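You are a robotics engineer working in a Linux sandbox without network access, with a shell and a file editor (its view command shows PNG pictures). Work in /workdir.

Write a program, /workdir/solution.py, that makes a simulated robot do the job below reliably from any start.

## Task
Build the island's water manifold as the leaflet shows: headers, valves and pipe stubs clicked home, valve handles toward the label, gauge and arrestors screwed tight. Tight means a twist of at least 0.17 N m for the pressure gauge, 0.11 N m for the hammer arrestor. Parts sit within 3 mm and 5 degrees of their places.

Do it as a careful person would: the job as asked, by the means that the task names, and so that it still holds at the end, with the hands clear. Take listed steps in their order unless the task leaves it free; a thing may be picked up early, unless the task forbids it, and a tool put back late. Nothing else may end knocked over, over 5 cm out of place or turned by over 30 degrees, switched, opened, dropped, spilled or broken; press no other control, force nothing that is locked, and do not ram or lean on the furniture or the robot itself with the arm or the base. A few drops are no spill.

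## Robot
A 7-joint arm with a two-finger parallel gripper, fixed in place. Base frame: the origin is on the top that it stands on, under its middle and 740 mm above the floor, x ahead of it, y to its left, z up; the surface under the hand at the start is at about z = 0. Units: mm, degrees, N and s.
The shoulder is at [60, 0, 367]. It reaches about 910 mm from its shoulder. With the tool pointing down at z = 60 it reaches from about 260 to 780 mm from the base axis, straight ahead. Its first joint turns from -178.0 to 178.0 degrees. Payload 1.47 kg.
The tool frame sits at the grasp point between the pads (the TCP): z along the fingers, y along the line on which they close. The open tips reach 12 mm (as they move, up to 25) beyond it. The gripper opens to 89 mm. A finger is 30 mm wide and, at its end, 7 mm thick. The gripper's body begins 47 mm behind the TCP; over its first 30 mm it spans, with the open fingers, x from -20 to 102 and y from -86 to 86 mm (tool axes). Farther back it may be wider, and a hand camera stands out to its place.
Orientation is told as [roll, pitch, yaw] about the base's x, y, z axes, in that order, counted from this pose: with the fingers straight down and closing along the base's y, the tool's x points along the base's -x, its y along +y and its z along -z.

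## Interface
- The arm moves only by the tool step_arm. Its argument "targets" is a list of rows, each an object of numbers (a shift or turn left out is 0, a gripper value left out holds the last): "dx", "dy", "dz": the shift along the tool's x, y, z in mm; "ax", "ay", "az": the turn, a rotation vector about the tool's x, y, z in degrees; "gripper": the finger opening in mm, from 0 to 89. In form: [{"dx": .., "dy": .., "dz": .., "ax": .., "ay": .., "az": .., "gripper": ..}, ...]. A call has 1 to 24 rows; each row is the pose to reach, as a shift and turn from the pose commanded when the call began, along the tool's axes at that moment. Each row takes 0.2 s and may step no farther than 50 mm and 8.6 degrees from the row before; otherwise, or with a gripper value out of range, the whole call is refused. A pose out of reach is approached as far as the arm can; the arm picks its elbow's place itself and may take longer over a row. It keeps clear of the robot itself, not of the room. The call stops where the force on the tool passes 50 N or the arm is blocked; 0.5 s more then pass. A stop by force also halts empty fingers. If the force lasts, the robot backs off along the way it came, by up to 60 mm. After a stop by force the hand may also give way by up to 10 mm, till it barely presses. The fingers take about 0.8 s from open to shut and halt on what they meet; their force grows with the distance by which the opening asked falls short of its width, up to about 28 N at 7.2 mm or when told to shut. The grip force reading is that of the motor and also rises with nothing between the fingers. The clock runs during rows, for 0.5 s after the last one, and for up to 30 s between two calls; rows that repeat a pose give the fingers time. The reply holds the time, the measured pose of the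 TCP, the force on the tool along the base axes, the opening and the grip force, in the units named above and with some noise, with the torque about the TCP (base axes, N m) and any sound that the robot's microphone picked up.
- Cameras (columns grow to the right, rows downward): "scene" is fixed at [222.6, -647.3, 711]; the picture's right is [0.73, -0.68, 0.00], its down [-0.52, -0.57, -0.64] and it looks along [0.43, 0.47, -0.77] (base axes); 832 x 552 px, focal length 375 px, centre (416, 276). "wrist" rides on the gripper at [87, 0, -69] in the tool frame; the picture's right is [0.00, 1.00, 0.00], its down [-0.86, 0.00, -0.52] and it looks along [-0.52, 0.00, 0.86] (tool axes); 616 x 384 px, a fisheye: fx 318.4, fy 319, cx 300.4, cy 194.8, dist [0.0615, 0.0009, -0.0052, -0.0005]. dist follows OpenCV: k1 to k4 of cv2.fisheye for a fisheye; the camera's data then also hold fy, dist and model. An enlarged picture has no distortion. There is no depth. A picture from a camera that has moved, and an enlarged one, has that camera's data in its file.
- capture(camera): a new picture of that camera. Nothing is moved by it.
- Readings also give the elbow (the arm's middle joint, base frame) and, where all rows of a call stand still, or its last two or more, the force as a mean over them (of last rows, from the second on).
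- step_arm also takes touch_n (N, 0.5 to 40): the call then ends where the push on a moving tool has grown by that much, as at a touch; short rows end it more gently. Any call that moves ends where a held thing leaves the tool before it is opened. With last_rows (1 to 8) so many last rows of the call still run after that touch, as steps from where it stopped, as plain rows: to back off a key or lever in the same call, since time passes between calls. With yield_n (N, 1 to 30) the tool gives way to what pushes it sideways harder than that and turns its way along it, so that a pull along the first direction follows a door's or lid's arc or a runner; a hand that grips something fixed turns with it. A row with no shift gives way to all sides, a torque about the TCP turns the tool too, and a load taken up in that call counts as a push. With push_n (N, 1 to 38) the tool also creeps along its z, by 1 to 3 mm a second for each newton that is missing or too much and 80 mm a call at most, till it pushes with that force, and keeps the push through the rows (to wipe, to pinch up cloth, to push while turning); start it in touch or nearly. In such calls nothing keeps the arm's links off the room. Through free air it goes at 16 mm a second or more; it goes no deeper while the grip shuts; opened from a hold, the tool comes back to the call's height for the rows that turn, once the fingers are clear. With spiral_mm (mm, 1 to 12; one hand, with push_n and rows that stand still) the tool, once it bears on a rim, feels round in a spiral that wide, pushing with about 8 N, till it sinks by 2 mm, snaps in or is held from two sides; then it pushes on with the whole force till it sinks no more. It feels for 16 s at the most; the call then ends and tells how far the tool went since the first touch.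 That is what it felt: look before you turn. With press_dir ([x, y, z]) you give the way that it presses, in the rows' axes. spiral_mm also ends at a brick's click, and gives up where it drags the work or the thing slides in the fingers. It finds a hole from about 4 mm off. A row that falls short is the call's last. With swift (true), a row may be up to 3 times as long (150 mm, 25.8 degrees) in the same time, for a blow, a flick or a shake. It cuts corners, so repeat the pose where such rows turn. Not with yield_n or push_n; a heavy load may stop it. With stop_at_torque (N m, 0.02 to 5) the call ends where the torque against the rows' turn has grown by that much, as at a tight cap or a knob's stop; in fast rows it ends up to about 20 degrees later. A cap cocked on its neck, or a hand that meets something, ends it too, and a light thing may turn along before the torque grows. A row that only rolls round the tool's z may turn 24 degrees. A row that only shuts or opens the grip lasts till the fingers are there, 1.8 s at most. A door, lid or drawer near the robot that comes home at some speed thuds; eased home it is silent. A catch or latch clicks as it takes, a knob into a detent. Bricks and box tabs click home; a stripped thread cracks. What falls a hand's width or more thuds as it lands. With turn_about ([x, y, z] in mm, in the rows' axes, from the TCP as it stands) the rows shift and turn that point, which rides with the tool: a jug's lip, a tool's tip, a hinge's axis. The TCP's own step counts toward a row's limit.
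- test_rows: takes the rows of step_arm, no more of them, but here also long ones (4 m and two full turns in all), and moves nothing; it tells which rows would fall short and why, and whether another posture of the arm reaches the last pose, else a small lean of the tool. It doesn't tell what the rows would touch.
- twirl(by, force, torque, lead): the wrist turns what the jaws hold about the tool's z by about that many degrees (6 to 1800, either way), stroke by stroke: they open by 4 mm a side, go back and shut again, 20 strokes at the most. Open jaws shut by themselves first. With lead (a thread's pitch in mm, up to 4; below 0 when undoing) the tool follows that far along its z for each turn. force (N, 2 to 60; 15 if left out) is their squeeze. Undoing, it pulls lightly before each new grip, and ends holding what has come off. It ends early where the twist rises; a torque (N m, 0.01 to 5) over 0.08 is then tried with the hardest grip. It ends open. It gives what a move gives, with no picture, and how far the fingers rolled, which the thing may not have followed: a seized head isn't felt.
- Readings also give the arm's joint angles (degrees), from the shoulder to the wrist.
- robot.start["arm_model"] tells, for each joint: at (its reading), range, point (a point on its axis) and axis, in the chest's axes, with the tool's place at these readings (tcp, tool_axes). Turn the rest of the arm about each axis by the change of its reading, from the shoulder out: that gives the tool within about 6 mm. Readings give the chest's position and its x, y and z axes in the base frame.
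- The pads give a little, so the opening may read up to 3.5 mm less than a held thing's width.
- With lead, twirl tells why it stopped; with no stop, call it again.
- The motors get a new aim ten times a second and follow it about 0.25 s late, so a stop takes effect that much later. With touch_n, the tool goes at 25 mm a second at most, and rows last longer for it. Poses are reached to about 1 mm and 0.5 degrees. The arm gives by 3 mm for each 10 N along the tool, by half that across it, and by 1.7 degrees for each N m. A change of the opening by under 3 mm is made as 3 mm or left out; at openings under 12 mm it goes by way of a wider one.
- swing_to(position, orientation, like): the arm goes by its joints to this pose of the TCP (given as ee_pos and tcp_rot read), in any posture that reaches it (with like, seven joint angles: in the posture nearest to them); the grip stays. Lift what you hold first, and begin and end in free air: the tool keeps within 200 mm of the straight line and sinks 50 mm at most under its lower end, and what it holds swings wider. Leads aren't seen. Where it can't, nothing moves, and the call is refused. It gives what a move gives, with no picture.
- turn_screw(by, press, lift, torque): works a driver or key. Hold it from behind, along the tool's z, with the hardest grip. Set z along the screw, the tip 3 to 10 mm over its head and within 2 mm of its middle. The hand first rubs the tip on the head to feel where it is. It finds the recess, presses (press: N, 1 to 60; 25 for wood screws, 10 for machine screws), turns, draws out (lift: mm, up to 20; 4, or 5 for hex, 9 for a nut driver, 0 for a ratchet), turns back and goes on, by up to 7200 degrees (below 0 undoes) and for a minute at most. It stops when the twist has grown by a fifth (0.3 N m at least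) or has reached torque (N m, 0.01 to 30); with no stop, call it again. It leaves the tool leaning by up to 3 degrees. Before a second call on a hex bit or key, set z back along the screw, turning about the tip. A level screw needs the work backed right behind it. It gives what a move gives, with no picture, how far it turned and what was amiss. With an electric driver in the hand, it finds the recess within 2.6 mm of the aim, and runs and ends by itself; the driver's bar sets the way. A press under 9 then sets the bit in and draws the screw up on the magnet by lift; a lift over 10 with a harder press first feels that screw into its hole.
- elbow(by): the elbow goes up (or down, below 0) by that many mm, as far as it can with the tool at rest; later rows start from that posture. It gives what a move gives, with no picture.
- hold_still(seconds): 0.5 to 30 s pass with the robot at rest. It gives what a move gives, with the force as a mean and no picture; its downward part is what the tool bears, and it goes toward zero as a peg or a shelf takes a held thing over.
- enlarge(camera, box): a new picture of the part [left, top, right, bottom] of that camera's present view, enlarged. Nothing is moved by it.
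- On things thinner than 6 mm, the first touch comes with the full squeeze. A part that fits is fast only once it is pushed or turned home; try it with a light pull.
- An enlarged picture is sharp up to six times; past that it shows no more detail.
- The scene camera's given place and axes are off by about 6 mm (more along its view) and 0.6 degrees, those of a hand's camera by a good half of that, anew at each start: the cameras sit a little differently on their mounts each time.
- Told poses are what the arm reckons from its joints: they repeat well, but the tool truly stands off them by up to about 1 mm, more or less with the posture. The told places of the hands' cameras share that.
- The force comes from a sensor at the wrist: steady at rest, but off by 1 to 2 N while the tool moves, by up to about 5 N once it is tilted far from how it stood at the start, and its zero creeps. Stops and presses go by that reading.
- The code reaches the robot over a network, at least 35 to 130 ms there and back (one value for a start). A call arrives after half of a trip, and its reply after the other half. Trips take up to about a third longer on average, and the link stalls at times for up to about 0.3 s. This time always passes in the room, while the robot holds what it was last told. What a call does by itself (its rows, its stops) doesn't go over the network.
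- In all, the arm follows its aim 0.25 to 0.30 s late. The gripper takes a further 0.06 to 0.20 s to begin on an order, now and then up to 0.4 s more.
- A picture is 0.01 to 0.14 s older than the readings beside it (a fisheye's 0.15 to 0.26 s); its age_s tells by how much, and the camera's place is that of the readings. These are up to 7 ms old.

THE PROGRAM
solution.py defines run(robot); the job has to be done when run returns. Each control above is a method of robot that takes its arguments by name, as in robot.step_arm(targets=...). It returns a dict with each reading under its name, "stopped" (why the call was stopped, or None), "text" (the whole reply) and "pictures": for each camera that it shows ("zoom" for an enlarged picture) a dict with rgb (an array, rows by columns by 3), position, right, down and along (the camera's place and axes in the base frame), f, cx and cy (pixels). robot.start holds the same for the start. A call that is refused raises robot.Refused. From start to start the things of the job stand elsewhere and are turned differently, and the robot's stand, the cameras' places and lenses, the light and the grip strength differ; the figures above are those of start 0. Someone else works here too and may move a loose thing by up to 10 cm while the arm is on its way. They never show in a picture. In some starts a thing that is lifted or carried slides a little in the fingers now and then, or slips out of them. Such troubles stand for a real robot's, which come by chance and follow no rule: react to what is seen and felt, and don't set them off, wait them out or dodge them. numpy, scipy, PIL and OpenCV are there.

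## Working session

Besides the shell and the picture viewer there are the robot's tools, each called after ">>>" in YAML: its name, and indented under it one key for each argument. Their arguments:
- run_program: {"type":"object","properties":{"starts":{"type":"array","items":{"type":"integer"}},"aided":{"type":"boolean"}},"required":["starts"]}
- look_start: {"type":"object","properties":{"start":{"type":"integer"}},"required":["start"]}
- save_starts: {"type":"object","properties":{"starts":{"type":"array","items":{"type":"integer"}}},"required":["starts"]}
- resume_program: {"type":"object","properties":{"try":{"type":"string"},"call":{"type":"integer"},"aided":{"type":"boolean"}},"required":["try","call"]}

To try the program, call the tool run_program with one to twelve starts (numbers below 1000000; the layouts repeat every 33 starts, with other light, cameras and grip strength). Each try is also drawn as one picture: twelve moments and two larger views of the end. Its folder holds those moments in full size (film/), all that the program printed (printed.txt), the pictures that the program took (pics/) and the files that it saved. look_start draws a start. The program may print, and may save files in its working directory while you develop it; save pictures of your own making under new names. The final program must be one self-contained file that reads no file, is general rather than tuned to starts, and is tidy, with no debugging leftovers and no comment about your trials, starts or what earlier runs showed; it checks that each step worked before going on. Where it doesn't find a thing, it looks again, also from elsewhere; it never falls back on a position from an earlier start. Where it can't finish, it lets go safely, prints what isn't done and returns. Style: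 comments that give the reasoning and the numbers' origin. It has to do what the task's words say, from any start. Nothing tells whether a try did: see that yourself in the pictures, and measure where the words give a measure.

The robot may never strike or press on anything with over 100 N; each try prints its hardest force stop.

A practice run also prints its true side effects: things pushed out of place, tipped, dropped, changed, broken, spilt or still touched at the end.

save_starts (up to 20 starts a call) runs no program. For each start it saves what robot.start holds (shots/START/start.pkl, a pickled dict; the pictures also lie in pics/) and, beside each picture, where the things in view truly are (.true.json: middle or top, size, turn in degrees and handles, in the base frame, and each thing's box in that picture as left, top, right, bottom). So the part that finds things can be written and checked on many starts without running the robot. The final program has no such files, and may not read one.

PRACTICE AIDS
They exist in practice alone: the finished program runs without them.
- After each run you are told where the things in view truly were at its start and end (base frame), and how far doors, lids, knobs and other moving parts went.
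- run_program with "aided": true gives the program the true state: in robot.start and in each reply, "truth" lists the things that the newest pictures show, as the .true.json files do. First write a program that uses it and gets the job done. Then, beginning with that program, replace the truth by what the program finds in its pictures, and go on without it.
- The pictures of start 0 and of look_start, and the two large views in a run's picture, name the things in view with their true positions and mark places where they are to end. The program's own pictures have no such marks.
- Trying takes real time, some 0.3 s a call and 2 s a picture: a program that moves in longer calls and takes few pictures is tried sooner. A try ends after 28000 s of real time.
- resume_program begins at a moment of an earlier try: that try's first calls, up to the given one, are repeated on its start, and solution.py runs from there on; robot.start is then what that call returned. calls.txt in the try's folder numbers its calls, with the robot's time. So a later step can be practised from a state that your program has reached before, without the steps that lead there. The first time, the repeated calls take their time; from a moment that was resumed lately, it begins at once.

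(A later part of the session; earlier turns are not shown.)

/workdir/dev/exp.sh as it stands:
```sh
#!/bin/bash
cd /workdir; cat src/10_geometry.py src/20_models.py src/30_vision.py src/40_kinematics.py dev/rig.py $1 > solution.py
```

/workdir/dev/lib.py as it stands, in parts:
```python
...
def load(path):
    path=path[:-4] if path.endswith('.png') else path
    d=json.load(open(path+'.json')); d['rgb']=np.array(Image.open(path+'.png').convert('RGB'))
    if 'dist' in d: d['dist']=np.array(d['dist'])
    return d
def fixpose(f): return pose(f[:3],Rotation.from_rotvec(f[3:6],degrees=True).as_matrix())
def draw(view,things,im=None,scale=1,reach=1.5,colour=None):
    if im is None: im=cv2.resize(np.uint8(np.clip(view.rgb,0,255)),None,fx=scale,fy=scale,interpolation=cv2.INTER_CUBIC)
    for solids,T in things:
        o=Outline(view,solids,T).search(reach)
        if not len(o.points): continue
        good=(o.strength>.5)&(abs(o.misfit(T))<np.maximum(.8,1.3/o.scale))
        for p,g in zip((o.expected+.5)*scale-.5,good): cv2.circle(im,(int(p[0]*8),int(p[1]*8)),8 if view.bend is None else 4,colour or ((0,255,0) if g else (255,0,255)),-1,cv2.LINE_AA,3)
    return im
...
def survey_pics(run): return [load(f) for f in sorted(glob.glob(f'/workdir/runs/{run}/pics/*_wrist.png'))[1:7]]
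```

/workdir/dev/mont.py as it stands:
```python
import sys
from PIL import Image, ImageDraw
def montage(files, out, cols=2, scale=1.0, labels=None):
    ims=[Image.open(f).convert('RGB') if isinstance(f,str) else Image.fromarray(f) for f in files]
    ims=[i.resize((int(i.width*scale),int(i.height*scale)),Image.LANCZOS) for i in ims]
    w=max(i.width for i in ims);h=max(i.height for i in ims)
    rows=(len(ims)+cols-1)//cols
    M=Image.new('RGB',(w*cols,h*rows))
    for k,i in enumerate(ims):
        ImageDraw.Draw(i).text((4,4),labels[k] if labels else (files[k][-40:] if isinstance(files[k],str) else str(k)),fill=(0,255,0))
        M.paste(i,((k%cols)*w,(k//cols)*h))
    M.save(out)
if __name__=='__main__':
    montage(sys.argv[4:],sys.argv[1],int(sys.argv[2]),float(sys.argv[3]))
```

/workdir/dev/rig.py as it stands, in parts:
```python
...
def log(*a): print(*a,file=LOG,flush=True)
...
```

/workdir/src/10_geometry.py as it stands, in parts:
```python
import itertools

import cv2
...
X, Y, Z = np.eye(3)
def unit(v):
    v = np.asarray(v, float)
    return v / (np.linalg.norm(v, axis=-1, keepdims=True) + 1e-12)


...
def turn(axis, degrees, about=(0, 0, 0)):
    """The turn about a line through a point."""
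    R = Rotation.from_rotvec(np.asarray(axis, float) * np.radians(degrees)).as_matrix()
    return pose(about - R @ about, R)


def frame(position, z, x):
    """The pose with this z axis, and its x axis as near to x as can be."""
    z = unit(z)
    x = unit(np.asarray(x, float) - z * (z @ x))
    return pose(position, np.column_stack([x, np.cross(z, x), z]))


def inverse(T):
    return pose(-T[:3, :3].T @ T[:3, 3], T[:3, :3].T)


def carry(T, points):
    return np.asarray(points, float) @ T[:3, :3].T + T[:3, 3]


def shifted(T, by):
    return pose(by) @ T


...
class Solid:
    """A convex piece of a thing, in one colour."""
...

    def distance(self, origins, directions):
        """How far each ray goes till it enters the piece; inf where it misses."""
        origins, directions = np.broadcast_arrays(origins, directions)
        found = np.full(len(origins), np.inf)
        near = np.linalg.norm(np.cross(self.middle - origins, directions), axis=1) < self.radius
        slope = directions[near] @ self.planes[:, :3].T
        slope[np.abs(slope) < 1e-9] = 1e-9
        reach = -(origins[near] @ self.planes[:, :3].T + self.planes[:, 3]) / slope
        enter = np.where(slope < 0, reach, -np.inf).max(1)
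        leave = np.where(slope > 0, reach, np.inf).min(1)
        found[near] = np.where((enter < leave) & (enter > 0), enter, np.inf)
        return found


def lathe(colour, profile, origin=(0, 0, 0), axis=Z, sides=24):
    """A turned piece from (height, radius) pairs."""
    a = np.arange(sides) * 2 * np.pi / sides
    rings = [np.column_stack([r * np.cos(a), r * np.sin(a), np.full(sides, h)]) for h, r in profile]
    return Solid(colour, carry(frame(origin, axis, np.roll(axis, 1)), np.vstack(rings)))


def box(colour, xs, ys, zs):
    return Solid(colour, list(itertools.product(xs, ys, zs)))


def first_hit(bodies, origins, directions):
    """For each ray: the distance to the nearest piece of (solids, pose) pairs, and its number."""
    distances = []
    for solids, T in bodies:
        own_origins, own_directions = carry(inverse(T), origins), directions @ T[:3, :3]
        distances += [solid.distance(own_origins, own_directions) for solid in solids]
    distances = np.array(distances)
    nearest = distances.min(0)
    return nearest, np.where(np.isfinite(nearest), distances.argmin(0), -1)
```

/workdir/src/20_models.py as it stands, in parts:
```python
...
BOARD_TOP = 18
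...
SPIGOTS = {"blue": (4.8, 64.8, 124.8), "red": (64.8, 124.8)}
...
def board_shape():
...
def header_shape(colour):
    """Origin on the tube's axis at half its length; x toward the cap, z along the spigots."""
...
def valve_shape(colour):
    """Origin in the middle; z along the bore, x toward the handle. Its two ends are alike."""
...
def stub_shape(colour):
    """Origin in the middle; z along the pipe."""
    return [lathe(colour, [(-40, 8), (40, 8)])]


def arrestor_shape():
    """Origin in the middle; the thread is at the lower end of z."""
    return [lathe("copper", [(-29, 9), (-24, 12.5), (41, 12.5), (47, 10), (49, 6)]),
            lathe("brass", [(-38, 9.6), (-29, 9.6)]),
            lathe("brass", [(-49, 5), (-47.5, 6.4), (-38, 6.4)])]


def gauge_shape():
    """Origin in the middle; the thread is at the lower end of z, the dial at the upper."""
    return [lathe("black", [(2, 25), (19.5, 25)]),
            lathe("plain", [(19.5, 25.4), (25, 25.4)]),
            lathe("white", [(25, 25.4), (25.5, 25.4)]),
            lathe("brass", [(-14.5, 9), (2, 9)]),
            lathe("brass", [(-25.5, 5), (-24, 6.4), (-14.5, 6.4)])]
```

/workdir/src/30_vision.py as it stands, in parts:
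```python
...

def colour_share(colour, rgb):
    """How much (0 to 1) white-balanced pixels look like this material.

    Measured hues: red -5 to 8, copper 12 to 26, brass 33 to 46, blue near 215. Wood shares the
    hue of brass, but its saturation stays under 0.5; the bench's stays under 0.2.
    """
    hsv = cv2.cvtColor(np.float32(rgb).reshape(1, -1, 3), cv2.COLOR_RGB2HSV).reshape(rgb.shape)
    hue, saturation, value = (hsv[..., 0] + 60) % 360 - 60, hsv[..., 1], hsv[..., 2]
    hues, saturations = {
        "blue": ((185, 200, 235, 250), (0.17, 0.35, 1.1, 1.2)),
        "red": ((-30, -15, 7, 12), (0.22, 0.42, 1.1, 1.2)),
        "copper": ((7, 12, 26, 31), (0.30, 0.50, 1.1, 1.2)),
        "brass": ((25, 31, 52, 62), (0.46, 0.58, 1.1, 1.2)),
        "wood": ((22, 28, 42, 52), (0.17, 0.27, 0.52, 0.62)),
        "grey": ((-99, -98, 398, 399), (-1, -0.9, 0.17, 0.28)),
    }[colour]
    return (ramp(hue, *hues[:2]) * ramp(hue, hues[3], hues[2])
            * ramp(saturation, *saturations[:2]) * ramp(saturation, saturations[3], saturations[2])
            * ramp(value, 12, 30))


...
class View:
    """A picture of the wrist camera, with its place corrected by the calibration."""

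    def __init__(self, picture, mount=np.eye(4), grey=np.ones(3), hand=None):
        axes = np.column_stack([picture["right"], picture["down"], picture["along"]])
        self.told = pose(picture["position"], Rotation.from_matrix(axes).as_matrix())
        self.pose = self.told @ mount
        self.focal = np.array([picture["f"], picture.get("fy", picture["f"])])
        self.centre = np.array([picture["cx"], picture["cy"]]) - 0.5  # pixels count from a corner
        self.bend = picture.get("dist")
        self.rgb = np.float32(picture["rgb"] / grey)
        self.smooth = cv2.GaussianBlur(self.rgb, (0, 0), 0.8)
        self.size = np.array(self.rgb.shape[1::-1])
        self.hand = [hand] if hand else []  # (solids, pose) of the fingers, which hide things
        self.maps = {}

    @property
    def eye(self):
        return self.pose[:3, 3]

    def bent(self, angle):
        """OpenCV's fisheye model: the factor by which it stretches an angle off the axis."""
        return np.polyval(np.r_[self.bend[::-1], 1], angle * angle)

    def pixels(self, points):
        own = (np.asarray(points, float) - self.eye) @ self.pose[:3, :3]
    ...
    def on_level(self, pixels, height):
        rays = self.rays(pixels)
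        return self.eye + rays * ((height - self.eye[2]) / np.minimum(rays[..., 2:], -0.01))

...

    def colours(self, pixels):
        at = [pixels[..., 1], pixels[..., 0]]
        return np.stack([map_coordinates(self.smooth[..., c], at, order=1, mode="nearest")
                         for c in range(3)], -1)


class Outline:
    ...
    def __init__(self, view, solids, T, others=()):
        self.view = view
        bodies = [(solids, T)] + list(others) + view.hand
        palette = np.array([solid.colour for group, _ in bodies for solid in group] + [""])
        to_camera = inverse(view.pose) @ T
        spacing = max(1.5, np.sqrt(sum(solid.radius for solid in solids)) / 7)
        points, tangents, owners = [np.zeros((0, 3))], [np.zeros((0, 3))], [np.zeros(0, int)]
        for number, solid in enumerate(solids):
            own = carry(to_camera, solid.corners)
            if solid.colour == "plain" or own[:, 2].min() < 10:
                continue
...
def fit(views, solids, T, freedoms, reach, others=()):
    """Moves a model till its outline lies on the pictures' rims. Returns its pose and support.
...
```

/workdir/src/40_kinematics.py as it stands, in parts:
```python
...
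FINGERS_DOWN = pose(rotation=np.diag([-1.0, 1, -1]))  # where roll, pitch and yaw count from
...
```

View /tmp/m.png

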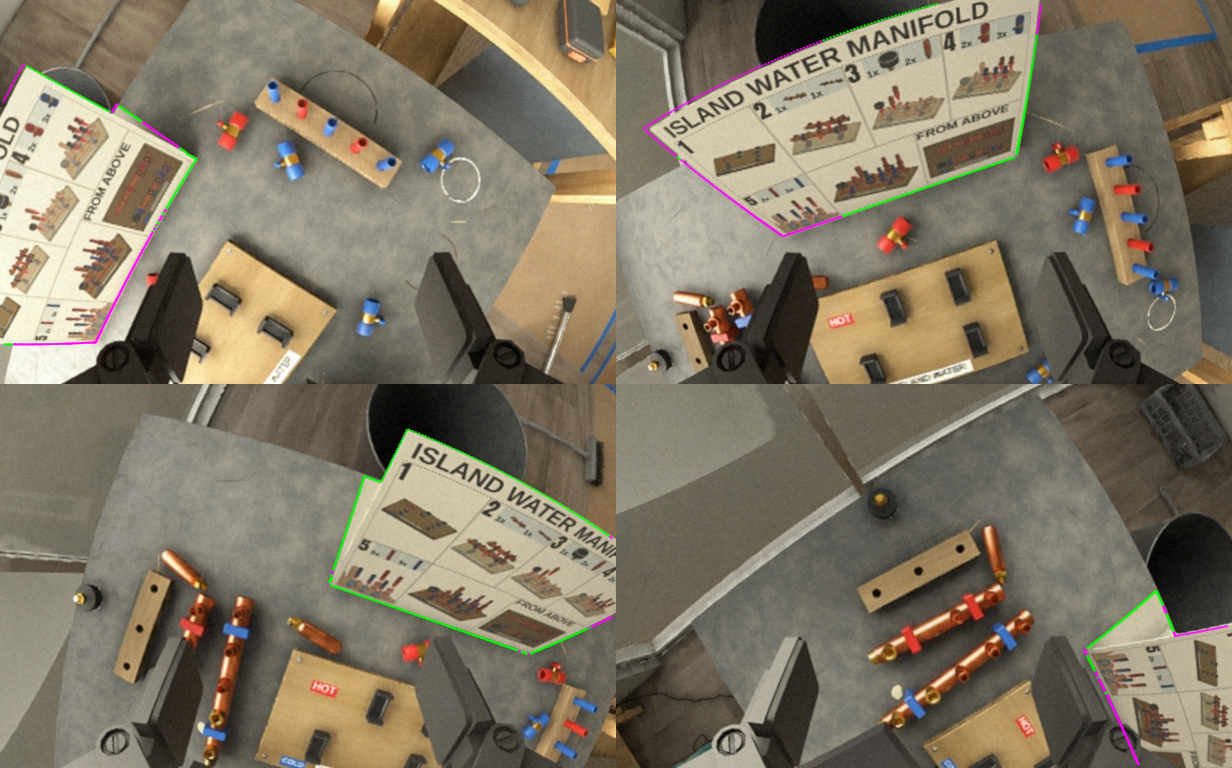

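```bash
cd /workdir; python3 - <<'E'
import re
p='src/10_geometry.py'; s=open(p).read()
s=s.replace("import itertools\n","import functools\nimport itertools\n")
s=s.replace('''    def distance(self, origins, directions):''','''    def outside(self, points):
        """How far each point lies outside the piece (a little too low off its edges)."""
        return (points @ self.planes[:, :3].T + self.planes[:, 3]).max(1)

    def surface(self, spacing):
        """Points all over the piece, about this far apart."""
        axes = [np.linspace(low, high, int((high - low) / spacing) + 2)
                for low, high in zip(self.corners.min(0), self.corners.max(0))]
        points = np.stack(np.meshgrid(*axes), -1).reshape(-1, 3)
        points = points[np.abs(self.outside(points)) < spacing / 2]
        for _ in range(2):
            gaps = points @ self.planes[:, :3].T + self.planes[:, 3]
            points = points - gaps.max(1)[:, None] * self.planes[gaps.argmax(1), :3]
        return points

    def distance(self, origins, directions):''')
open(p,'w').write(s)
E
cat >> src/20_models.py <<'E'


def leaflet_shape():
    """Origin under the middle of the sheet's lower edge; y toward the struts behind it."""
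    return [Solid("white", [(x, y + d, z) for x in (-210, 210) for y, z in ((0, 0), (146, 265))
                            for d in (0, 3)]),
            box("white", (-210, 210), (0, 193), (0, 2)),
            Solid("plain", [(x, y, z) for x in (-130, 130) for y, z in ((6, 2), (120, 205), (190, 2))])]


class Kind:
    """A kind of thing: its shape, how many there are, and the ways in which it can rest.

    A rest is its pose on a surface at z = 0, up to a shift on that surface and a turn about z.
    """

    def __init__(self, name, colour, count, solids, tips, feet=()):
        self.name, self.colour, self.count, self.solids = name, colour, count, solids
        self.corners = np.vstack([solid.corners for solid in solids])
        self.radius = np.linalg.norm(np.ptp(self.corners, axis=0)) / 2
        self.spacing = np.clip(self.radius / 40, 3, 6)
        self.round = name in ("gauge", "arrestor", "stub")  # turning it about its z changes nothing
        self.rests = [self.resting(tip, foot) for tip, foot in itertools.zip_longest(tips, feet, fillvalue=0)]

    def __str__(self):
        return f"{self.colour} {self.name}".strip()

    def resting(self, tip, foot=0):
        return shifted(tip, Z * (foot - carry(tip, self.corners)[:, 2].min()))

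    @functools.cached_property
    def points(self):
        return np.vstack([solid.surface(self.spacing) for solid in self.solids])


UPRIGHT, LYING = np.eye(4), turn(X, 90)
BOARD = Kind("board", "", 1, board_shape(), [UPRIGHT])
LEAFLET = Kind("leaflet", "", 1, leaflet_shape(), [UPRIGHT])
PIPE_HOLDER = Kind("pipe holder", "", 1, [box("wood", (-125, 125), (-25, 25), (0, 30))], [UPRIGHT])
GAUGE_HOLDER = Kind("gauge holder", "", 1, [box("wood", (-100, 100), (-22, 22), (0, 24))], [UPRIGHT])
# The gauge stands on its stem, lies on its dial, leans on stem and rim, or stands on its rim.
GAUGE = Kind("gauge", "", 1, gauge_shape(), [UPRIGHT, turn(X, 180), turn(X, 54.5), LYING])
ARRESTOR = Kind("arrestor", "", 2, arrestor_shape(), [LYING, UPRIGHT])
HEADERS, VALVES, STUBS = {}, {}, {}
for _colour, _places in SPIGOTS.items():
    HEADERS[_colour] = Kind("header", _colour, 1, header_shape(_colour), [UPRIGHT, LYING, turn(X, -90)])
    # A valve rolls till the end of its handle's bar meets the bench, 3 degrees short of level.
    VALVES[_colour] = Kind("valve", _colour, len(_places), valve_shape(_colour),
                           [turn(Y, -3) @ LYING, UPRIGHT])
    # The floor of the holder's holes is 8 mm over the bench.
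    STUBS[_colour] = Kind("stub", _colour, len(_places), stub_shape(_colour), [UPRIGHT, LYING], [8])
# Large things come first, since they hide, or look in part like, the small ones.
KINDS = [LEAFLET, BOARD, *HEADERS.values(), PIPE_HOLDER, GAUGE_HOLDER, *VALVES.values(),
         *STUBS.values(), ARRESTOR, GAUGE]


def fingertip(width):
    """How far the tips reach past the TCP: they ride on 55 mm links, 12 mm out when fully open."""
    return np.sqrt(55 ** 2 - (width / 2 - 9) ** 2) - 30


@functools.cache
def finger_shapes(width):
    """Both fingers and their links in the tool frame, at this opening."""
    inner, tip = width / 2, fingertip(width)
    swing = np.arcsin((inner - 9) / 55) + np.radians(25.5)
    knuckle = (35 + 57 * np.sin(swing), -91 + 57 * np.cos(swing))
    profiles = [[(inner, tip), (inner + 7, tip), (inner + 7, tip - 8), (inner, tip - 8)],
                [(inner, tip - 8), (inner + 11, tip - 8), (inner + 14, tip - 40), (inner, tip - 40)],
                [(inner + 2, tip - 40), (inner + 17, tip - 37), (inner + 33, tip - 56), knuckle,
                 (knuckle[0], knuckle[1] - 12), (42, -98), (12, -76)]]
    return [Solid("plain", [(x, side * y, z) for x in (-15, 15) for y, z in profile])
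            for profile in profiles for side in (-1, 1)]


# The gripper's body, its flange with the cable's plug, the box on its back, the camera on its arm.
HAND_BODY = [Solid("plain", [(sx * x, sy * y, z) for sx in (-1, 1) for sy in (-1, 1)
                             for x, y, z in ((22, 40, -47), (30, 51, -80), (37, 51, -150))]),
             box("plain", (-42, 42), (-58, 42), (-190, -150)),
             box("plain", (-56, -30), (-30, 30), (-122, -78)),
             Solid("plain", [(x, y, z) for y in (-24, 24) for x, z in (
                 (66, -78), (103, -55), (119, -82), (82, -106), (30, -160), (30, -135))])]
# The robot's own stand: plate, post under it, column and the pole at its back.
STAND = [box("plain", (-130, 150), (-128, 218), (72, 101)), lathe("plain", [(0, 92), (72, 92)]),
         lathe("plain", [(101, 66), (440, 66)], (60, 0, 0)),
         lathe("plain", [(101, 36), (900, 36)], (-100, 170, 0))]
E
cat > src/35_search.py <<'E'


# ---------------------------------------------------------------------------------------------
# Finding things
# ---------------------------------------------------------------------------------------------

PAIRS = 64


@functools.cache
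def probes(kind, rest, lean):
    """Pairs of points, one on a material and one just off it, as a slanting look would see them.

    lean is the look's slope in quarters. Returns the materials' numbers and points in the kind's
    own frame: first all inner ones, then all outer ones.
    """
    look = inverse(kind.rests[rest]) @ frame((0, 0, 0), (lean[0] / 4, lean[1] / 4, -1), X)
    corners = carry(inverse(look), kind.corners)
    gap = max(3.5, kind.radius / 18)
    step = np.sqrt(np.ptp(corners[:, 0]) * np.ptp(corners[:, 1])) / 40
    low, high = corners.min(0) - gap - 3 * step, corners.max(0) + gap + 3 * step
    grid = np.stack(np.meshgrid(np.arange(low[0], high[0], step), np.arange(low[1], high[1], step),
                                [low[2]], indexing="ij"), -1)[:, :, 0]
    depth, piece = first_hit([(kind.solids, inverse(look))], grid.reshape(-1, 3), Z[None])
    seen = np.array([solid.colour for solid in kind.solids] + [""])[piece].reshape(grid.shape[:2])
    groups = []
    for number, material in enumerate(MATERIALS):
        if (seen == material).sum() < 6:
            continue
        inset, nearest = distance_transform_edt(seen == material, return_indices=True)
        inner = np.argwhere(inset >= min(gap / 2 / step + 0.5, 0.7 * inset.max()))
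        rim = nearest[:, inner[:, 0], inner[:, 1]].T
        outer = np.rint(rim + unit(rim - inner) * (gap / step - 0.5)).astype(int)
        keep = seen[tuple(outer.T)] != material
        level = depth.reshape(seen.shape)[tuple(inner.T)][:, None] * Z
        groups.append(np.column_stack([np.full(len(inner), number), grid[tuple(inner.T)] + level,
                                       grid[tuple(outer.T)] + level])[keep])
    # Small patches tell much for their size, so each material counts by the root of its area.
    shares = np.concatenate([np.full(len(group), max(1, len(group)) ** -0.5) for group in groups])
    chosen = np.vstack(groups)[np.random.default_rng(0).choice(len(shares), PAIRS, p=shares / shares.sum())]
    return np.tile(chosen[:, 0].astype(int), 2), carry(look, np.vstack([chosen[:, 1:4], chosen[:, 4:]]))


def probe_pixels(view, kind, T):
    """The materials and pixels of the probes for a thing at this pose."""
    rest = int(np.argmax([R[2, :3] @ T[2, :3] for R in kind.rests]))
    ray = kind.rests[rest][:3, :3] @ T[:3, :3].T @ (T[:3, 3] - view.eye)
    lean = np.clip(np.rint(4 * ray[:2] / max(-ray[2], 1)), -6, 6)
    materials, points = probes(kind, rest, tuple(lean))
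    return materials, view.pixels(carry(T, points))


def contrasts(maps, materials, pixels):
    """For each pair: how much more the inner pixel shows the material. NaN where one is hidden."""
    at = np.clip(np.rint(pixels).astype(int), 0, np.array(maps.shape[:0:-1]) - 1)
    values = maps[materials, at[..., 1], at[..., 0]]
    return np.clip(values[..., :PAIRS] - values[..., PAIRS:], 0, 1)


def likeness(views, kind, T):
    """How well (0 to 1) the views show the thing there, and how much of it the best one takes in."""
    total, weight, best = 0.0, 1e-6, 0.0
    for view in views:
        values = contrasts(view.maps, *probe_pixels(view, kind, T))
        nearness = np.linalg.norm(T[:3, 3] - view.eye) ** -4 * 1e10
        total, weight = total + nearness * np.nansum(values), weight + nearness * np.isfinite(values).sum()
        best = max(best, np.isfinite(values).mean())
    return total / weight, best


def sweep(view, kind, rest, level, free):
    """Tries a resting thing at all free pixels and turns. Returns the best (score, pose) pairs."""
    R, key = kind.rests[rest], kind.solids[0]
    anchor = carry(R, key.middle)
    stride = max(2, int(kind.radius / 28 * view.focal[0] / view.eye[2]))
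    if key.colour not in ("white", "black"):
        glareless = cv2.dilate(np.nan_to_num(view.maps[MATERIALS.index(key.colour)]), np.ones((5, 5)))
        free = free & (glareless > 0.4)
    seeds = np.argwhere(free[::stride, ::stride])[:, ::-1] * stride
    step = np.clip(500 / kind.radius, 4, 12)
    yaws = [0] if kind.round and abs(R[2, 2]) > 0.99 else np.arange(0, 360, step)
    turned = [turn(Z, yaw) @ shifted(R, -anchor) for yaw in yaws]
    tiles = seeds // (20 * min(stride, 3)) @ [1, 1000]
    found = []
    for tile in np.unique(tiles):
        own = seeds[tiles == tile]
        place = view.on_level(own.mean(0), level + anchor[2])
        materials, pixels = zip(*[probe_pixels(view, kind, shifted(T, place)) for T in turned])
        values = contrasts(view.maps, np.array(materials), pixels + (own - own.mean(0))[:, None, None])
        scores = np.nan_to_num(values, nan=0.2).mean(-1)
        places = view.on_level(own, level + anchor[2])
        for _ in range(2):
            seed, yaw = np.unravel_index(scores.argmax(), scores.shape)
            found.append((scores[seed, yaw], shifted(turned[yaw], places[seed])))
            scores[np.linalg.norm(places - places[seed], axis=1) < 20] = 0
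    return [entry for entry in found if entry[0] > 0.27]


def resting_freedoms(kind, T, slack=1.0):
    """A thing slides and turns freely on its surface; slack lets it lean or lie higher."""
    middle = T[:3, 3]
    lean = slack * 60 / kind.radius
    freedoms = [(X, None, 10), (Y, None, 10), (Z, None, slack), (Z, middle, 10),
                (X, middle, lean), (Y, middle, lean)]
    return freedoms + ([(T[:3, 2], middle, 8 * slack)] if kind.name == "valve" else [])
E
python3 - <<'E'
p='/workdir/src/30_vision.py'; s=open(p).read()
s=s.replace('''def colour_share(colour, rgb):''','''MATERIALS = ["blue", "red", "copper", "brass", "wood", "white", "black"]


def colour_share(colour, rgb):''')
s=s.replace('''        self.hand = [hand] if hand else []  # (solids, pose) of the fingers, which hide things
        self.maps = {}
''','''        self.hiders = list(hiders)  # (solids, pose) of the fingers and what else is in the way
''').replace("grey=np.ones(3), hand=None","grey=np.ones(3), hiders=()").replace("list(others) + view.hand","list(others) + view.hiders")
s=s.replace('''    def colours(self, pixels):''','''    def covered(self, bodies):
        """The pixels that these (solids, pose) pairs take up, found on a coarser grid."""
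        columns, rows = (np.arange(1, size, 3) for size in self.size)
        rays = self.rays(np.stack(np.meshgrid(columns, rows), -1).reshape(-1, 2))
        hit = first_hit(bodies, self.eye, rays)[1].reshape(len(rows), -1) >= 0
        return cv2.resize(np.uint8(hit), tuple(self.size), interpolation=cv2.INTER_NEAREST) > 0

    @functools.cached_property
    def maps(self):
        """For each material, how much each pixel shows it; NaN where the view is blocked.

        White and black count against their surroundings: by a factor of 1.35 and 1.6 in full.
        """
        maps = np.array([colour_share(material, self.smooth) for material in MATERIALS[:-2]]
                        + [np.log(self.smooth.min(-1) + 4) / np.log(1.35),
                           -np.log(self.smooth.max(-1) + 4) / np.log(1.6)], np.float32)
        maps[:, self.covered(self.hiders)] = maps[:, [0, -1]] = maps[:, :, [0, -1]] = np.nan
        return maps

    def colours(self, pixels):''')
s=s.replace('''    distances = np.array(distances)
''','''    distances = np.array(distances)
''')
open(p,'w').write(s)
E
cat > /tmp/t.py <<'E'
from lib import *
import time
MOUNT=pose([87,0,-69],np.c_[[0,1,0],[-.856,0,-.517],[-.517,0,.856]])
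ims=[]
for f,w in (('007_start100/pics/012_wrist',88.7),('026_start0/pics/173_zoom',24.8),('027_start0/pics/241_zoom',60.5),('007_start120/pics/008_wrist',88.7)):
    p=load('runs/'+f); v=View(p); tool=v.told@inverse(MOUNT); v=View(p,fixpose([0.89,1.23,-4.72,0.14,-0.23,-0.22]) if 'start0' in f else np.eye(4))
    m=v.covered([(finger_shapes(w),tool),(STAND,np.eye(4))]); im=p['rgb'].copy(); im[m&~(cv2.erode(np.uint8(m),np.ones((3,3)))>0)]=(0,255,0); ims.append(im[-384:])
Image.fromarray(np.vstack([np.hstack(ims[:2]),np.hstack(ims[2:])])).save('/tmp/m.png')
for k in KINDS: print(k,len(k.points),round(k.radius))
E
ls runs/026_start0/pics | head -20;  dev/py /tmp/t.py
```

```text
168_zoom.json
168_zoom.png
172_zoom.json
172_zoom.png
180_zoom.json
180_zoom.png
182_zoom.json
182_zoom.png
185_zoom.json
185_zoom.pngTraceback (most recent call last):
  File "/tmp/t.py", line 6, in <module>
    p=load('runs/'+f); v=View(p); tool=v.told@inverse(MOUNT); v=View(p,fixpose([0.89,1.23,-4.72,0.14,-0.23,-0.22]) if 'start0' in f else np.eye(4))
  File "/workdir/dev/lib.py", line 11, in load
    d=json.load(open(path+'.json')); d['rgb']=np.array(Image.open(path+'.png').convert('RGB'))
                ~~~~^^^^^^^^^^^^^^
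FileNotFoundError: [Errno 2] No such file or directory: 'runs/026_start0/pics/173_zoom.json'
```

```bash
cd /workdir; cat runs/026_start0/pics/172_zoom.json; echo; cat runs/026_start0/pics/185_zoom.json;echo;  cat runs/007_start100/pics/012_wrist.json; echo; for s in 0 1 2 3 4 5; do python3 - <<E
import pickle,numpy as np
from scipy.spatial.transform import Rotation as R
d=pickle.load(open('shots/$s/start.pkl','rb')); p=d['pictures']['wrist']; M=R.from_euler('xyz',d['tcp_rot'],degrees=True).as_matrix()@np.diag([-1,1,-1])
print((M.T@(np.array(p['position'])-d['ee_pos'])).round(1),(M.T@p['along']).round(3),(M.T@p['right']).round(3),round(p['f'],1),p['rgb'].shape,p['cx'],p['cy'])
E
done
```

```text
{"position": [463.1, 250.4, 289.5], "right": [-0.8029, -0.5961, 0.0002], "down": [-0.5893, 0.7937, -0.1511], "along": [0.09, -0.1214, -0.9886], "f": 453.4, "cx": 309.7, "cy": 281.4, "age_s": 0.212}
{"position": [482.1, -103.9, 150.4], "right": [-0.2583, -0.966, 0.0001], "down": [-0.1476, 0.0396, 0.9883], "along": [-0.9548, 0.2554, -0.1527], "f": 705.6, "cx": 310.2, "cy": 317.9, "age_s": 0.212}
{"position": [475.5, -142.1, 520.2], "right": [-0.3255, -0.9455, 0.0029], "down": [-0.9455, 0.3255, 0.0041], "along": [-0.0049, -0.0014, -1.0], "f": 318.4, "cx": 300.4, "cy": 194.8, "fy": 319.0, "dist": [0.0615, 0.0009, -0.0052, -0.0005], "model": "fisheye", "age_s": 0.179}
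[ 86.8  -1.1 -69.5] [-0.517  0.001  0.856] [-0.     1.    -0.001] 318.4 (384, 616, 3) 300.4 194.8
[ 87.8   0.5 -69.2] [-0.518 -0.     0.856] [0. 1. 0.] 318.4 (384, 616, 3) 300.4 194.8
[ 86.    0.7 -69.2] [-0.517  0.002  0.856] [ 0.001  1.    -0.001] 318.4 (384, 616, 3) 300.4 194.8
[ 85.8   1.1 -69.1] [-0.519 -0.     0.855] [-0.  1.  0.] 318.4 (384, 616, 3) 300.4 194.8
[ 85.7   1.  -69. ] [-0.518  0.     0.855] [-0.  1.  0.] 318.4 (384, 616, 3) 300.4 194.8
[ 85.8   0.2 -69. ] [-0.517  0.001  0.856] [0.002 1.    0.   ] 318.4 (384, 616, 3) 300.4 194.8
```

```bash
cd /workdir; python3 - <<'E'
p='/workdir/src/30_vision.py'; s=open(p).read()
s=s.replace("def __init__(self, picture, mount=np.eye(4), grey=np.ones(3), hiders=()):","def __init__(self, picture, tool, mount, grey, hiders):")
s=s.replace('''        self.pose = self.told @ mount
''','''        self.tool = tool
        self.correct(mount)
''')
s=s.replace('''    @property
    def eye(self):''','''    def correct(self, mount):
        """mount takes the camera from its told place to its true one, in the tool's frame."""
        self.pose = self.tool @ mount @ inverse(self.tool) @ self.told

    @property
    def eye(self):''')
open(p,'w').write(s)
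E
cat >> dev/lib.py <<'E'
MOUNT=pose([87,0,-69],np.c_[[0,1,0],[-.856,0,-.517],[-.517,0,.856]])
def mkview(p,mount=np.eye(4),grey=np.ones(3),w=88,tool=None):
    if tool is None:
        told=pose(p['position'],Rotation.from_matrix(np.c_[p['right'],p['down'],p['along']]).as_matrix()); tool=told@inverse(MOUNT)
    return View(p,tool,mount,grey,[(finger_shapes(w),tool),(STAND,np.eye(4))])
E
cat > /tmp/t.py <<'E'
from lib import *
ims=[]
fx=MOUNT@fixpose([0.89,1.23,-4.72,0.14,-0.23,-0.22])@inverse(MOUNT)
def tl(p,r): return pose(p,Rotation.from_euler('xyz',r,degrees=True).as_matrix())@FINGERS_DOWN
for f,w,tool in (('007_start100/pics/019_wrist',88.7,None),('026_start0/pics/172_zoom',24.8,tl([450.2, 269.4, 180.8],[0.0, 39.9, 126.6])),('027_start0/pics/246_zoom',25.2,tl([309.5, -350.1, 181.4],[-0.1, 40.1, -20.6])),('007_start120/pics/008_wrist',88.7,None)):
    p=load('runs/'+f); v=mkview(p,fx if 'start0' in f else np.eye(4),w=w,tool=tool)
    m=v.covered(v.hiders); im=p['rgb'].copy(); im[m&~(cv2.erode(np.uint8(m),np.ones((3,3)))>0)]=(0,255,0); ims.append(im[-384:])
Image.fromarray(np.vstack([np.hstack(ims[:2]),np.hstack(ims[2:])])).save('/tmp/m.png')
for k in KINDS: print(k,len(k.points),round(k.radius),end='; ')
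E
dev/py /tmp/t.py
```

```text
leaflet 16133 266; board 8740 211; blue header 4454 158; red header 5648 124; pipe holder 4378 128; gauge holder 3488 103; blue valve 1210 39; red valve 1210 39; blue stub 490 42; red stub 490 42; arrestor 1056 52; gauge 2094 44; 
```

View /tmp/m.png

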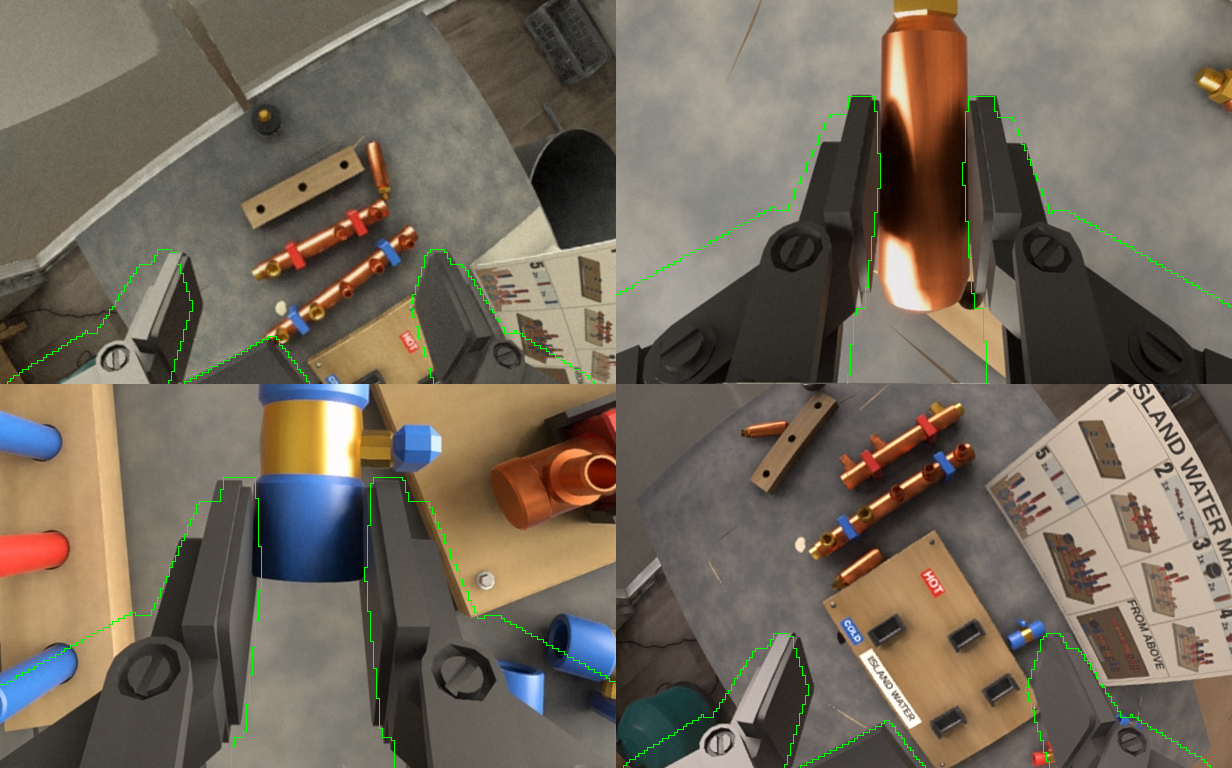

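```bash
cd /workdir; cat >> src/35_search.py <<'E'


class Thing:
    """A thing that has been seen. Once built in, it is no longer free to be anywhere else."""

    def __init__(self, kind, T, built=False):
        self.kind, self.pose, self.built = kind, T, built

    @property
    def body(self):
        return self.kind.solids, self.pose

    @property
    def place(self):
        return self.pose[:3, 3]

    @property
    def points(self):
        return carry(self.pose, self.kind.points)

    def gap(self, points):
        """How far each point lies outside the thing."""
        own = carry(inverse(self.pose), points)
        return np.min([solid.outside(own) for solid in self.kind.solids], axis=0)


def neighbours(things, kind, T):
    """The bodies that are near enough to hide a part of a thing at this pose."""
    return [thing.body for thing in things
            if np.linalg.norm(thing.place - T[:3, 3]) < thing.kind.radius + kind.radius + 60
            or thing.kind is LEAFLET]


def best_views(views, kind, T, count):
    def worth(view):
        return likeness([view], kind, T)[1] ** 2 * view.focal[0] / np.linalg.norm(T[:3, 3] - view.eye)
    return sorted(views, key=worth, reverse=True)[:count]


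def locate(views, kind, known, wanted):
    """Finds up to so many more things of this kind, beside the known ones."""
    flat = [thing for thing in known if thing.kind.solids[0].colour == "wood"]
    masks = [(solids, T) for solids, T in (thing.body for thing in known)]
    masks = [([solid for solid in solids if solid.colour != "wood" or kind.solids[0].colour == "wood"], T)
             for solids, T in masks]
    candidates = []
    for view in views:
        pixels = np.moveaxis(np.indices(view.size[::-1])[::-1], 0, -1)
        ground = view.on_level(pixels, 0)
        free = (~view.covered(masks + view.hiders)
                & (np.linalg.norm(ground - view.eye, axis=-1) < (2.2 if kind is LEAFLET else 1.6) * view.eye[2]))
        on_board = view.covered([thing.body for thing in flat if thing.kind is BOARD] + view.hiders)
        for rest in range(len(kind.rests)):
            candidates += sweep(view, kind, rest, 0, free & ~on_board)
            candidates += sweep(view, kind, rest, BOARD_TOP, free & on_board)
    candidates = [(likeness(views, kind, T)[0] + score, T) for score, T in candidates]
    checked = []
    for _, T in sorted(candidates, key=lambda entry: -entry[0]):
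        core = carry(T, [solid.middle for solid in kind.solids])
        if (any(thing.gap(core).min() < 0 for thing in known if thing.kind is not PIPE_HOLDER)
                or any(np.linalg.norm(T[:3, 3] - old[:3, 3]) < 12 and abs(T[2, 2] - old[2, 2]) < 0.3
                       and (kind.round or T[:3, 0] @ old[:3, 0] > 0.8) for _, old, _ in checked)):
            continue
        fitted, met = fit(best_views(views, kind, T, 3), kind.solids, T, resting_freedoms(kind, T),
                          max(6, kind.radius / 14), neighbours(known, kind, T))
        checked.append((met + likeness(views, kind, fitted)[0], T, fitted))
        note(kind, "candidate", fitted[:3, 3], fitted[:3, 2], round(met, 2), round(checked[-1][0] - met, 2))  #DBG
        if len(checked) >= 2 * wanted + 2:
            break
    found = []
    for merit, _, T in sorted(checked, key=lambda entry: -entry[0]):
        core = carry(T, [solid.middle for solid in kind.solids])
        if merit > 0.9 and len(found) < wanted and all(thing.gap(core).min() > 3 for thing in found):
            found.append(Thing(kind, T))
    return found


def bench_grey(pictures_and_views):
    """The camera's colour cast, from the grey bench that fills most of the pictures' middles."""
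    rgb = np.vstack([cv2.blur(np.float32(rgb), (5, 5))[60:-60:4, 120:-120:4].reshape(-1, 3)
                     for rgb in pictures_and_views])
    rgb = rgb[(rgb.min(1) > 35) & (rgb.max(1) < 235)]
    tints = rgb / rgb.mean(1, keepdims=True)
    grey = np.ones(3)
    for spread in (0.4, 0.25, 0.15, 0.1):
        grey = np.median(tints[np.ptp(tints / grey, axis=1) < spread], axis=0)
    return grey
E
cat > src/05_debug.py <<'E'
import numpy as np  #DBG
_LOG = []  #DBG
np.set_printoptions(precision=1, suppress=True, linewidth=200)  #DBG
def note(*a):  #DBG
    if not _LOG: _LOG.append(open("log.txt", "w"))  #DBG
    print(*[str(x) for x in a], file=_LOG[0], flush=True)  #DBG
E
cat > /tmp/t.py <<'E'
from lib import *
import time,lib
ims=[]
for r in sys.argv[1:]:
    P=survey_pics('007_start'+r); g=bench_grey([p['rgb'] for p in P]); V=[mkview(p,grey=g) for p in P]
    print('==',r,g); known=[]; t0=time.time()
    for k in KINDS:
        L=[]; lib.note=lambda *a: L.append(a[2:])
        t=time.time(); f=locate(V,k,known,k.count); known+=f
        if k is LEAFLET and f:
            for v in V: v.hiders.append(f[0].body); v.__dict__.pop('maps',None)
        print(k,len(f),'/',k.count,f'{time.time()-t:.1f}s',' '.join(f"({p[0]:.0f},{p[1]:.0f},{p[2]:.0f}|{z[2]:.1f}|{a:.2f},{b:.2f})" for p,z,a,b in L))
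    Image.fromarray(np.vstack([np.hstack([draw(v,[t.body for t in known],colour=(0,255,0)) for v in V[i:i+3]]) for i in (0,3)])).save(f'/tmp/m{r}.png')
E
dev/py /tmp/t.py 100 121
```

```text
== 100 [1.1 1.  0.9]
leaflet 1 / 1 15.2s (-66,-1031,0|1.0|0.39,0.59) (-82,-1031,0|1.0|0.41,0.57) (534,-110,0|1.0|0.18,0.52) (536,-127,-1|1.0|0.16,0.55)
board 1 / 1 7.0s (252,-62,12|1.0|0.73,0.90) (252,-62,12|1.0|0.73,0.90) (252,-62,12|1.0|0.72,0.90) (274,37,13|1.0|0.20,0.39)
blue header 1 / 1 7.1s (265,203,18|1.0|0.68,0.74) (265,203,18|-0.0|0.49,0.60) (285,205,18|-0.0|0.45,0.53) (265,203,18|1.0|0.67,0.74)
red header 1 / 1 10.7s (283,289,18|1.0|0.71,0.80) (302,286,17|0.0|0.49,0.59) (283,289,17|-0.0|0.45,0.63) (302,287,18|1.0|0.55,0.50)
pipe holder 1 / 1 15.3s (317,-474,2|1.0|0.77,0.72) (332,374,-7|1.0|0.34,0.77) (280,379,-6|1.0|0.37,0.79) (307,376,-7|1.0|0.31,0.75)
gauge holder 1 / 1 12.3s (307,379,-8|1.0|0.87,0.95) (307,379,-8|1.0|0.87,0.96) (337,376,-9|1.0|0.70,0.76) (337,376,-9|1.0|0.70,0.77)
blue valve 3 / 3 3.1s (140,-547,12|-0.0|0.70,0.75) (140,-547,12|-0.0|0.58,0.71) (89,-256,10|0.0|0.77,0.72) (341,-405,10|0.0|0.66,0.74) (341,-405,10|-0.0|0.53,0.70) (89,-256,10|-0.0|0.62,0.65) (132,-519,31|1.0|0.18,0.34) (348,-410,30|1.0|0.17,0.31)
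red valve 2 / 2 2.8s (424,-88,12|-0.0|0.85,0.91) (449,-395,8|0.0|0.80,0.78) (424,-88,11|0.0|0.72,0.82) (449,-395,7|0.0|0.59,0.62) (435,-106,30|1.0|0.37,0.52) (418,-77,29|1.0|0.36,0.53)
blue stub 3 / 3 2.1s (-248,-535,8|0.0|0.40,0.70) (-249,-583,8|0.0|0.40,0.70) (-250,-621,8|0.0|0.42,0.71) (-248,-502,8|-0.0|0.40,0.71) (219,-474,48|1.0|0.75,0.70) (319,-474,47|1.0|0.73,0.78) (-247,-467,8|-0.0|0.44,0.74) (417,-474,47|1.0|0.73,0.68)
red stub 2 / 2 2.1s (368,-475,46|1.0|0.74,0.68) (269,-474,46|1.0|0.74,0.73) (251,318,48|1.0|0.28,0.67) (241,313,8|0.0|0.10,0.47) (417,-81,48|1.0|0.89,0.70) (346,300,48|1.0|0.25,0.60)
arrestor 2 / 2 3.1s (397,92,11|-0.0|0.79,0.87) (426,332,9|-0.0|0.65,0.70) (420,315,10|-0.0|0.47,0.47) (393,77,12|0.0|0.43,0.49) (402,72,49|1.0|0.23,0.27) (401,109,49|1.0|0.32,0.42)
gauge 1 / 1 53.9s (316,502,22|-1.0|0.67,0.65) (-505,-100,19|0.6|0.00,0.68) (-321,594,19|0.6|0.22,0.41) (319,513,28|0.0|0.19,0.42)
== 121 [1. 1. 1.]
leaflet 0 / 1 16.5s (505,-219,-0|1.0|0.11,0.58) (656,-284,-0|1.0|0.10,0.47) (505,-239,-2|1.0|0.12,0.56) (624,-153,-1|1.0|0.11,0.49)
board 1 / 1 5.5s (252,-258,18|1.0|0.78,0.94) (252,-258,18|1.0|0.78,0.94) (272,-159,17|1.0|0.21,0.41) (252,-153,18|1.0|0.34,0.45)
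blue header 1 / 1 6.4s (392,-183,21|1.0|0.85,0.92) (392,-183,21|-0.0|0.60,0.73) (392,-203,20|-0.0|0.44,0.57) (392,-203,21|1.0|0.58,0.52)
red header 1 / 1 9.5s (563,140,22|0.0|0.76,0.91) (564,139,23|1.0|0.64,0.73) (554,157,22|1.0|0.53,0.67) (555,157,21|0.0|0.47,0.65)
pipe holder 1 / 1 9.5s (288,-659,6|1.0|0.72,0.79) (314,161,-2|1.0|0.33,0.78) (335,161,-1|1.0|0.43,0.78) (280,161,-2|1.0|0.35,0.70)
gauge holder 1 / 1 7.4s (309,164,0|1.0|0.91,0.99) (309,164,0|1.0|0.91,0.99) (280,164,-0|1.0|0.68,0.80) (280,164,-0|1.0|0.68,0.76)
blue valve 3 / 3 2.5s (381,-448,14|0.0|0.70,0.68) (380,-448,13|-0.0|0.83,0.72) (215,-789,15|0.0|0.86,0.78) (230,-551,14|-0.0|0.82,0.67) (215,-789,15|-0.0|0.71,0.74) (230,-551,14|-0.0|0.69,0.61) (255,-536,29|1.0|0.22,0.32) (378,-460,29|1.0|0.22,0.35)
red valve 2 / 2 2.5s (111,-507,16|-0.0|0.83,0.80) (358,-544,15|0.0|0.85,0.79) (111,-507,15|0.0|0.68,0.73) (357,-544,15|-0.0|0.69,0.73) (115,-511,29|1.0|0.21,0.39) (94,-494,32|1.0|0.26,0.19)
blue stub 3 / 3 1.8s (-247,-550,8|0.0|0.44,0.72) (-248,-607,8|0.0|0.40,0.71) (-248,-627,8|-0.0|0.40,0.70) (-250,-730,8|-0.0|0.40,0.60) (289,-660,49|1.0|0.93,0.73) (-248,-668,8|-0.0|0.40,0.60) (414,-106,48|1.0|0.27,0.46) (-248,-651,9|-0.0|0.40,0.60)
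red stub 2 / 2 1.8s (339,-660,48|1.0|0.93,0.74) (239,-662,49|1.0|0.93,0.72) (519,191,49|1.0|0.33,0.36) (239,-662,48|1.0|0.94,0.72) (251,-675,8|0.0|0.68,0.27) (271,-695,8|-0.0|0.15,0.25)
arrestor 2 / 2 2.4s (219,61,12|0.0|0.55,0.70) (507,77,14|-0.0|0.57,0.81) (526,78,14|0.0|0.49,0.63) (212,60,12|0.0|0.38,0.58) (495,75,10|-0.0|0.32,0.52) (249,41,12|-0.0|0.25,0.48)
gauge 1 / 1 50.8s (387,234,27|1.0|0.58,0.95) (405,215,20|0.6|0.43,0.66) (399,208,19|0.6|0.40,0.55) (-606,-331,19|0.6|0.22,0.45)
```

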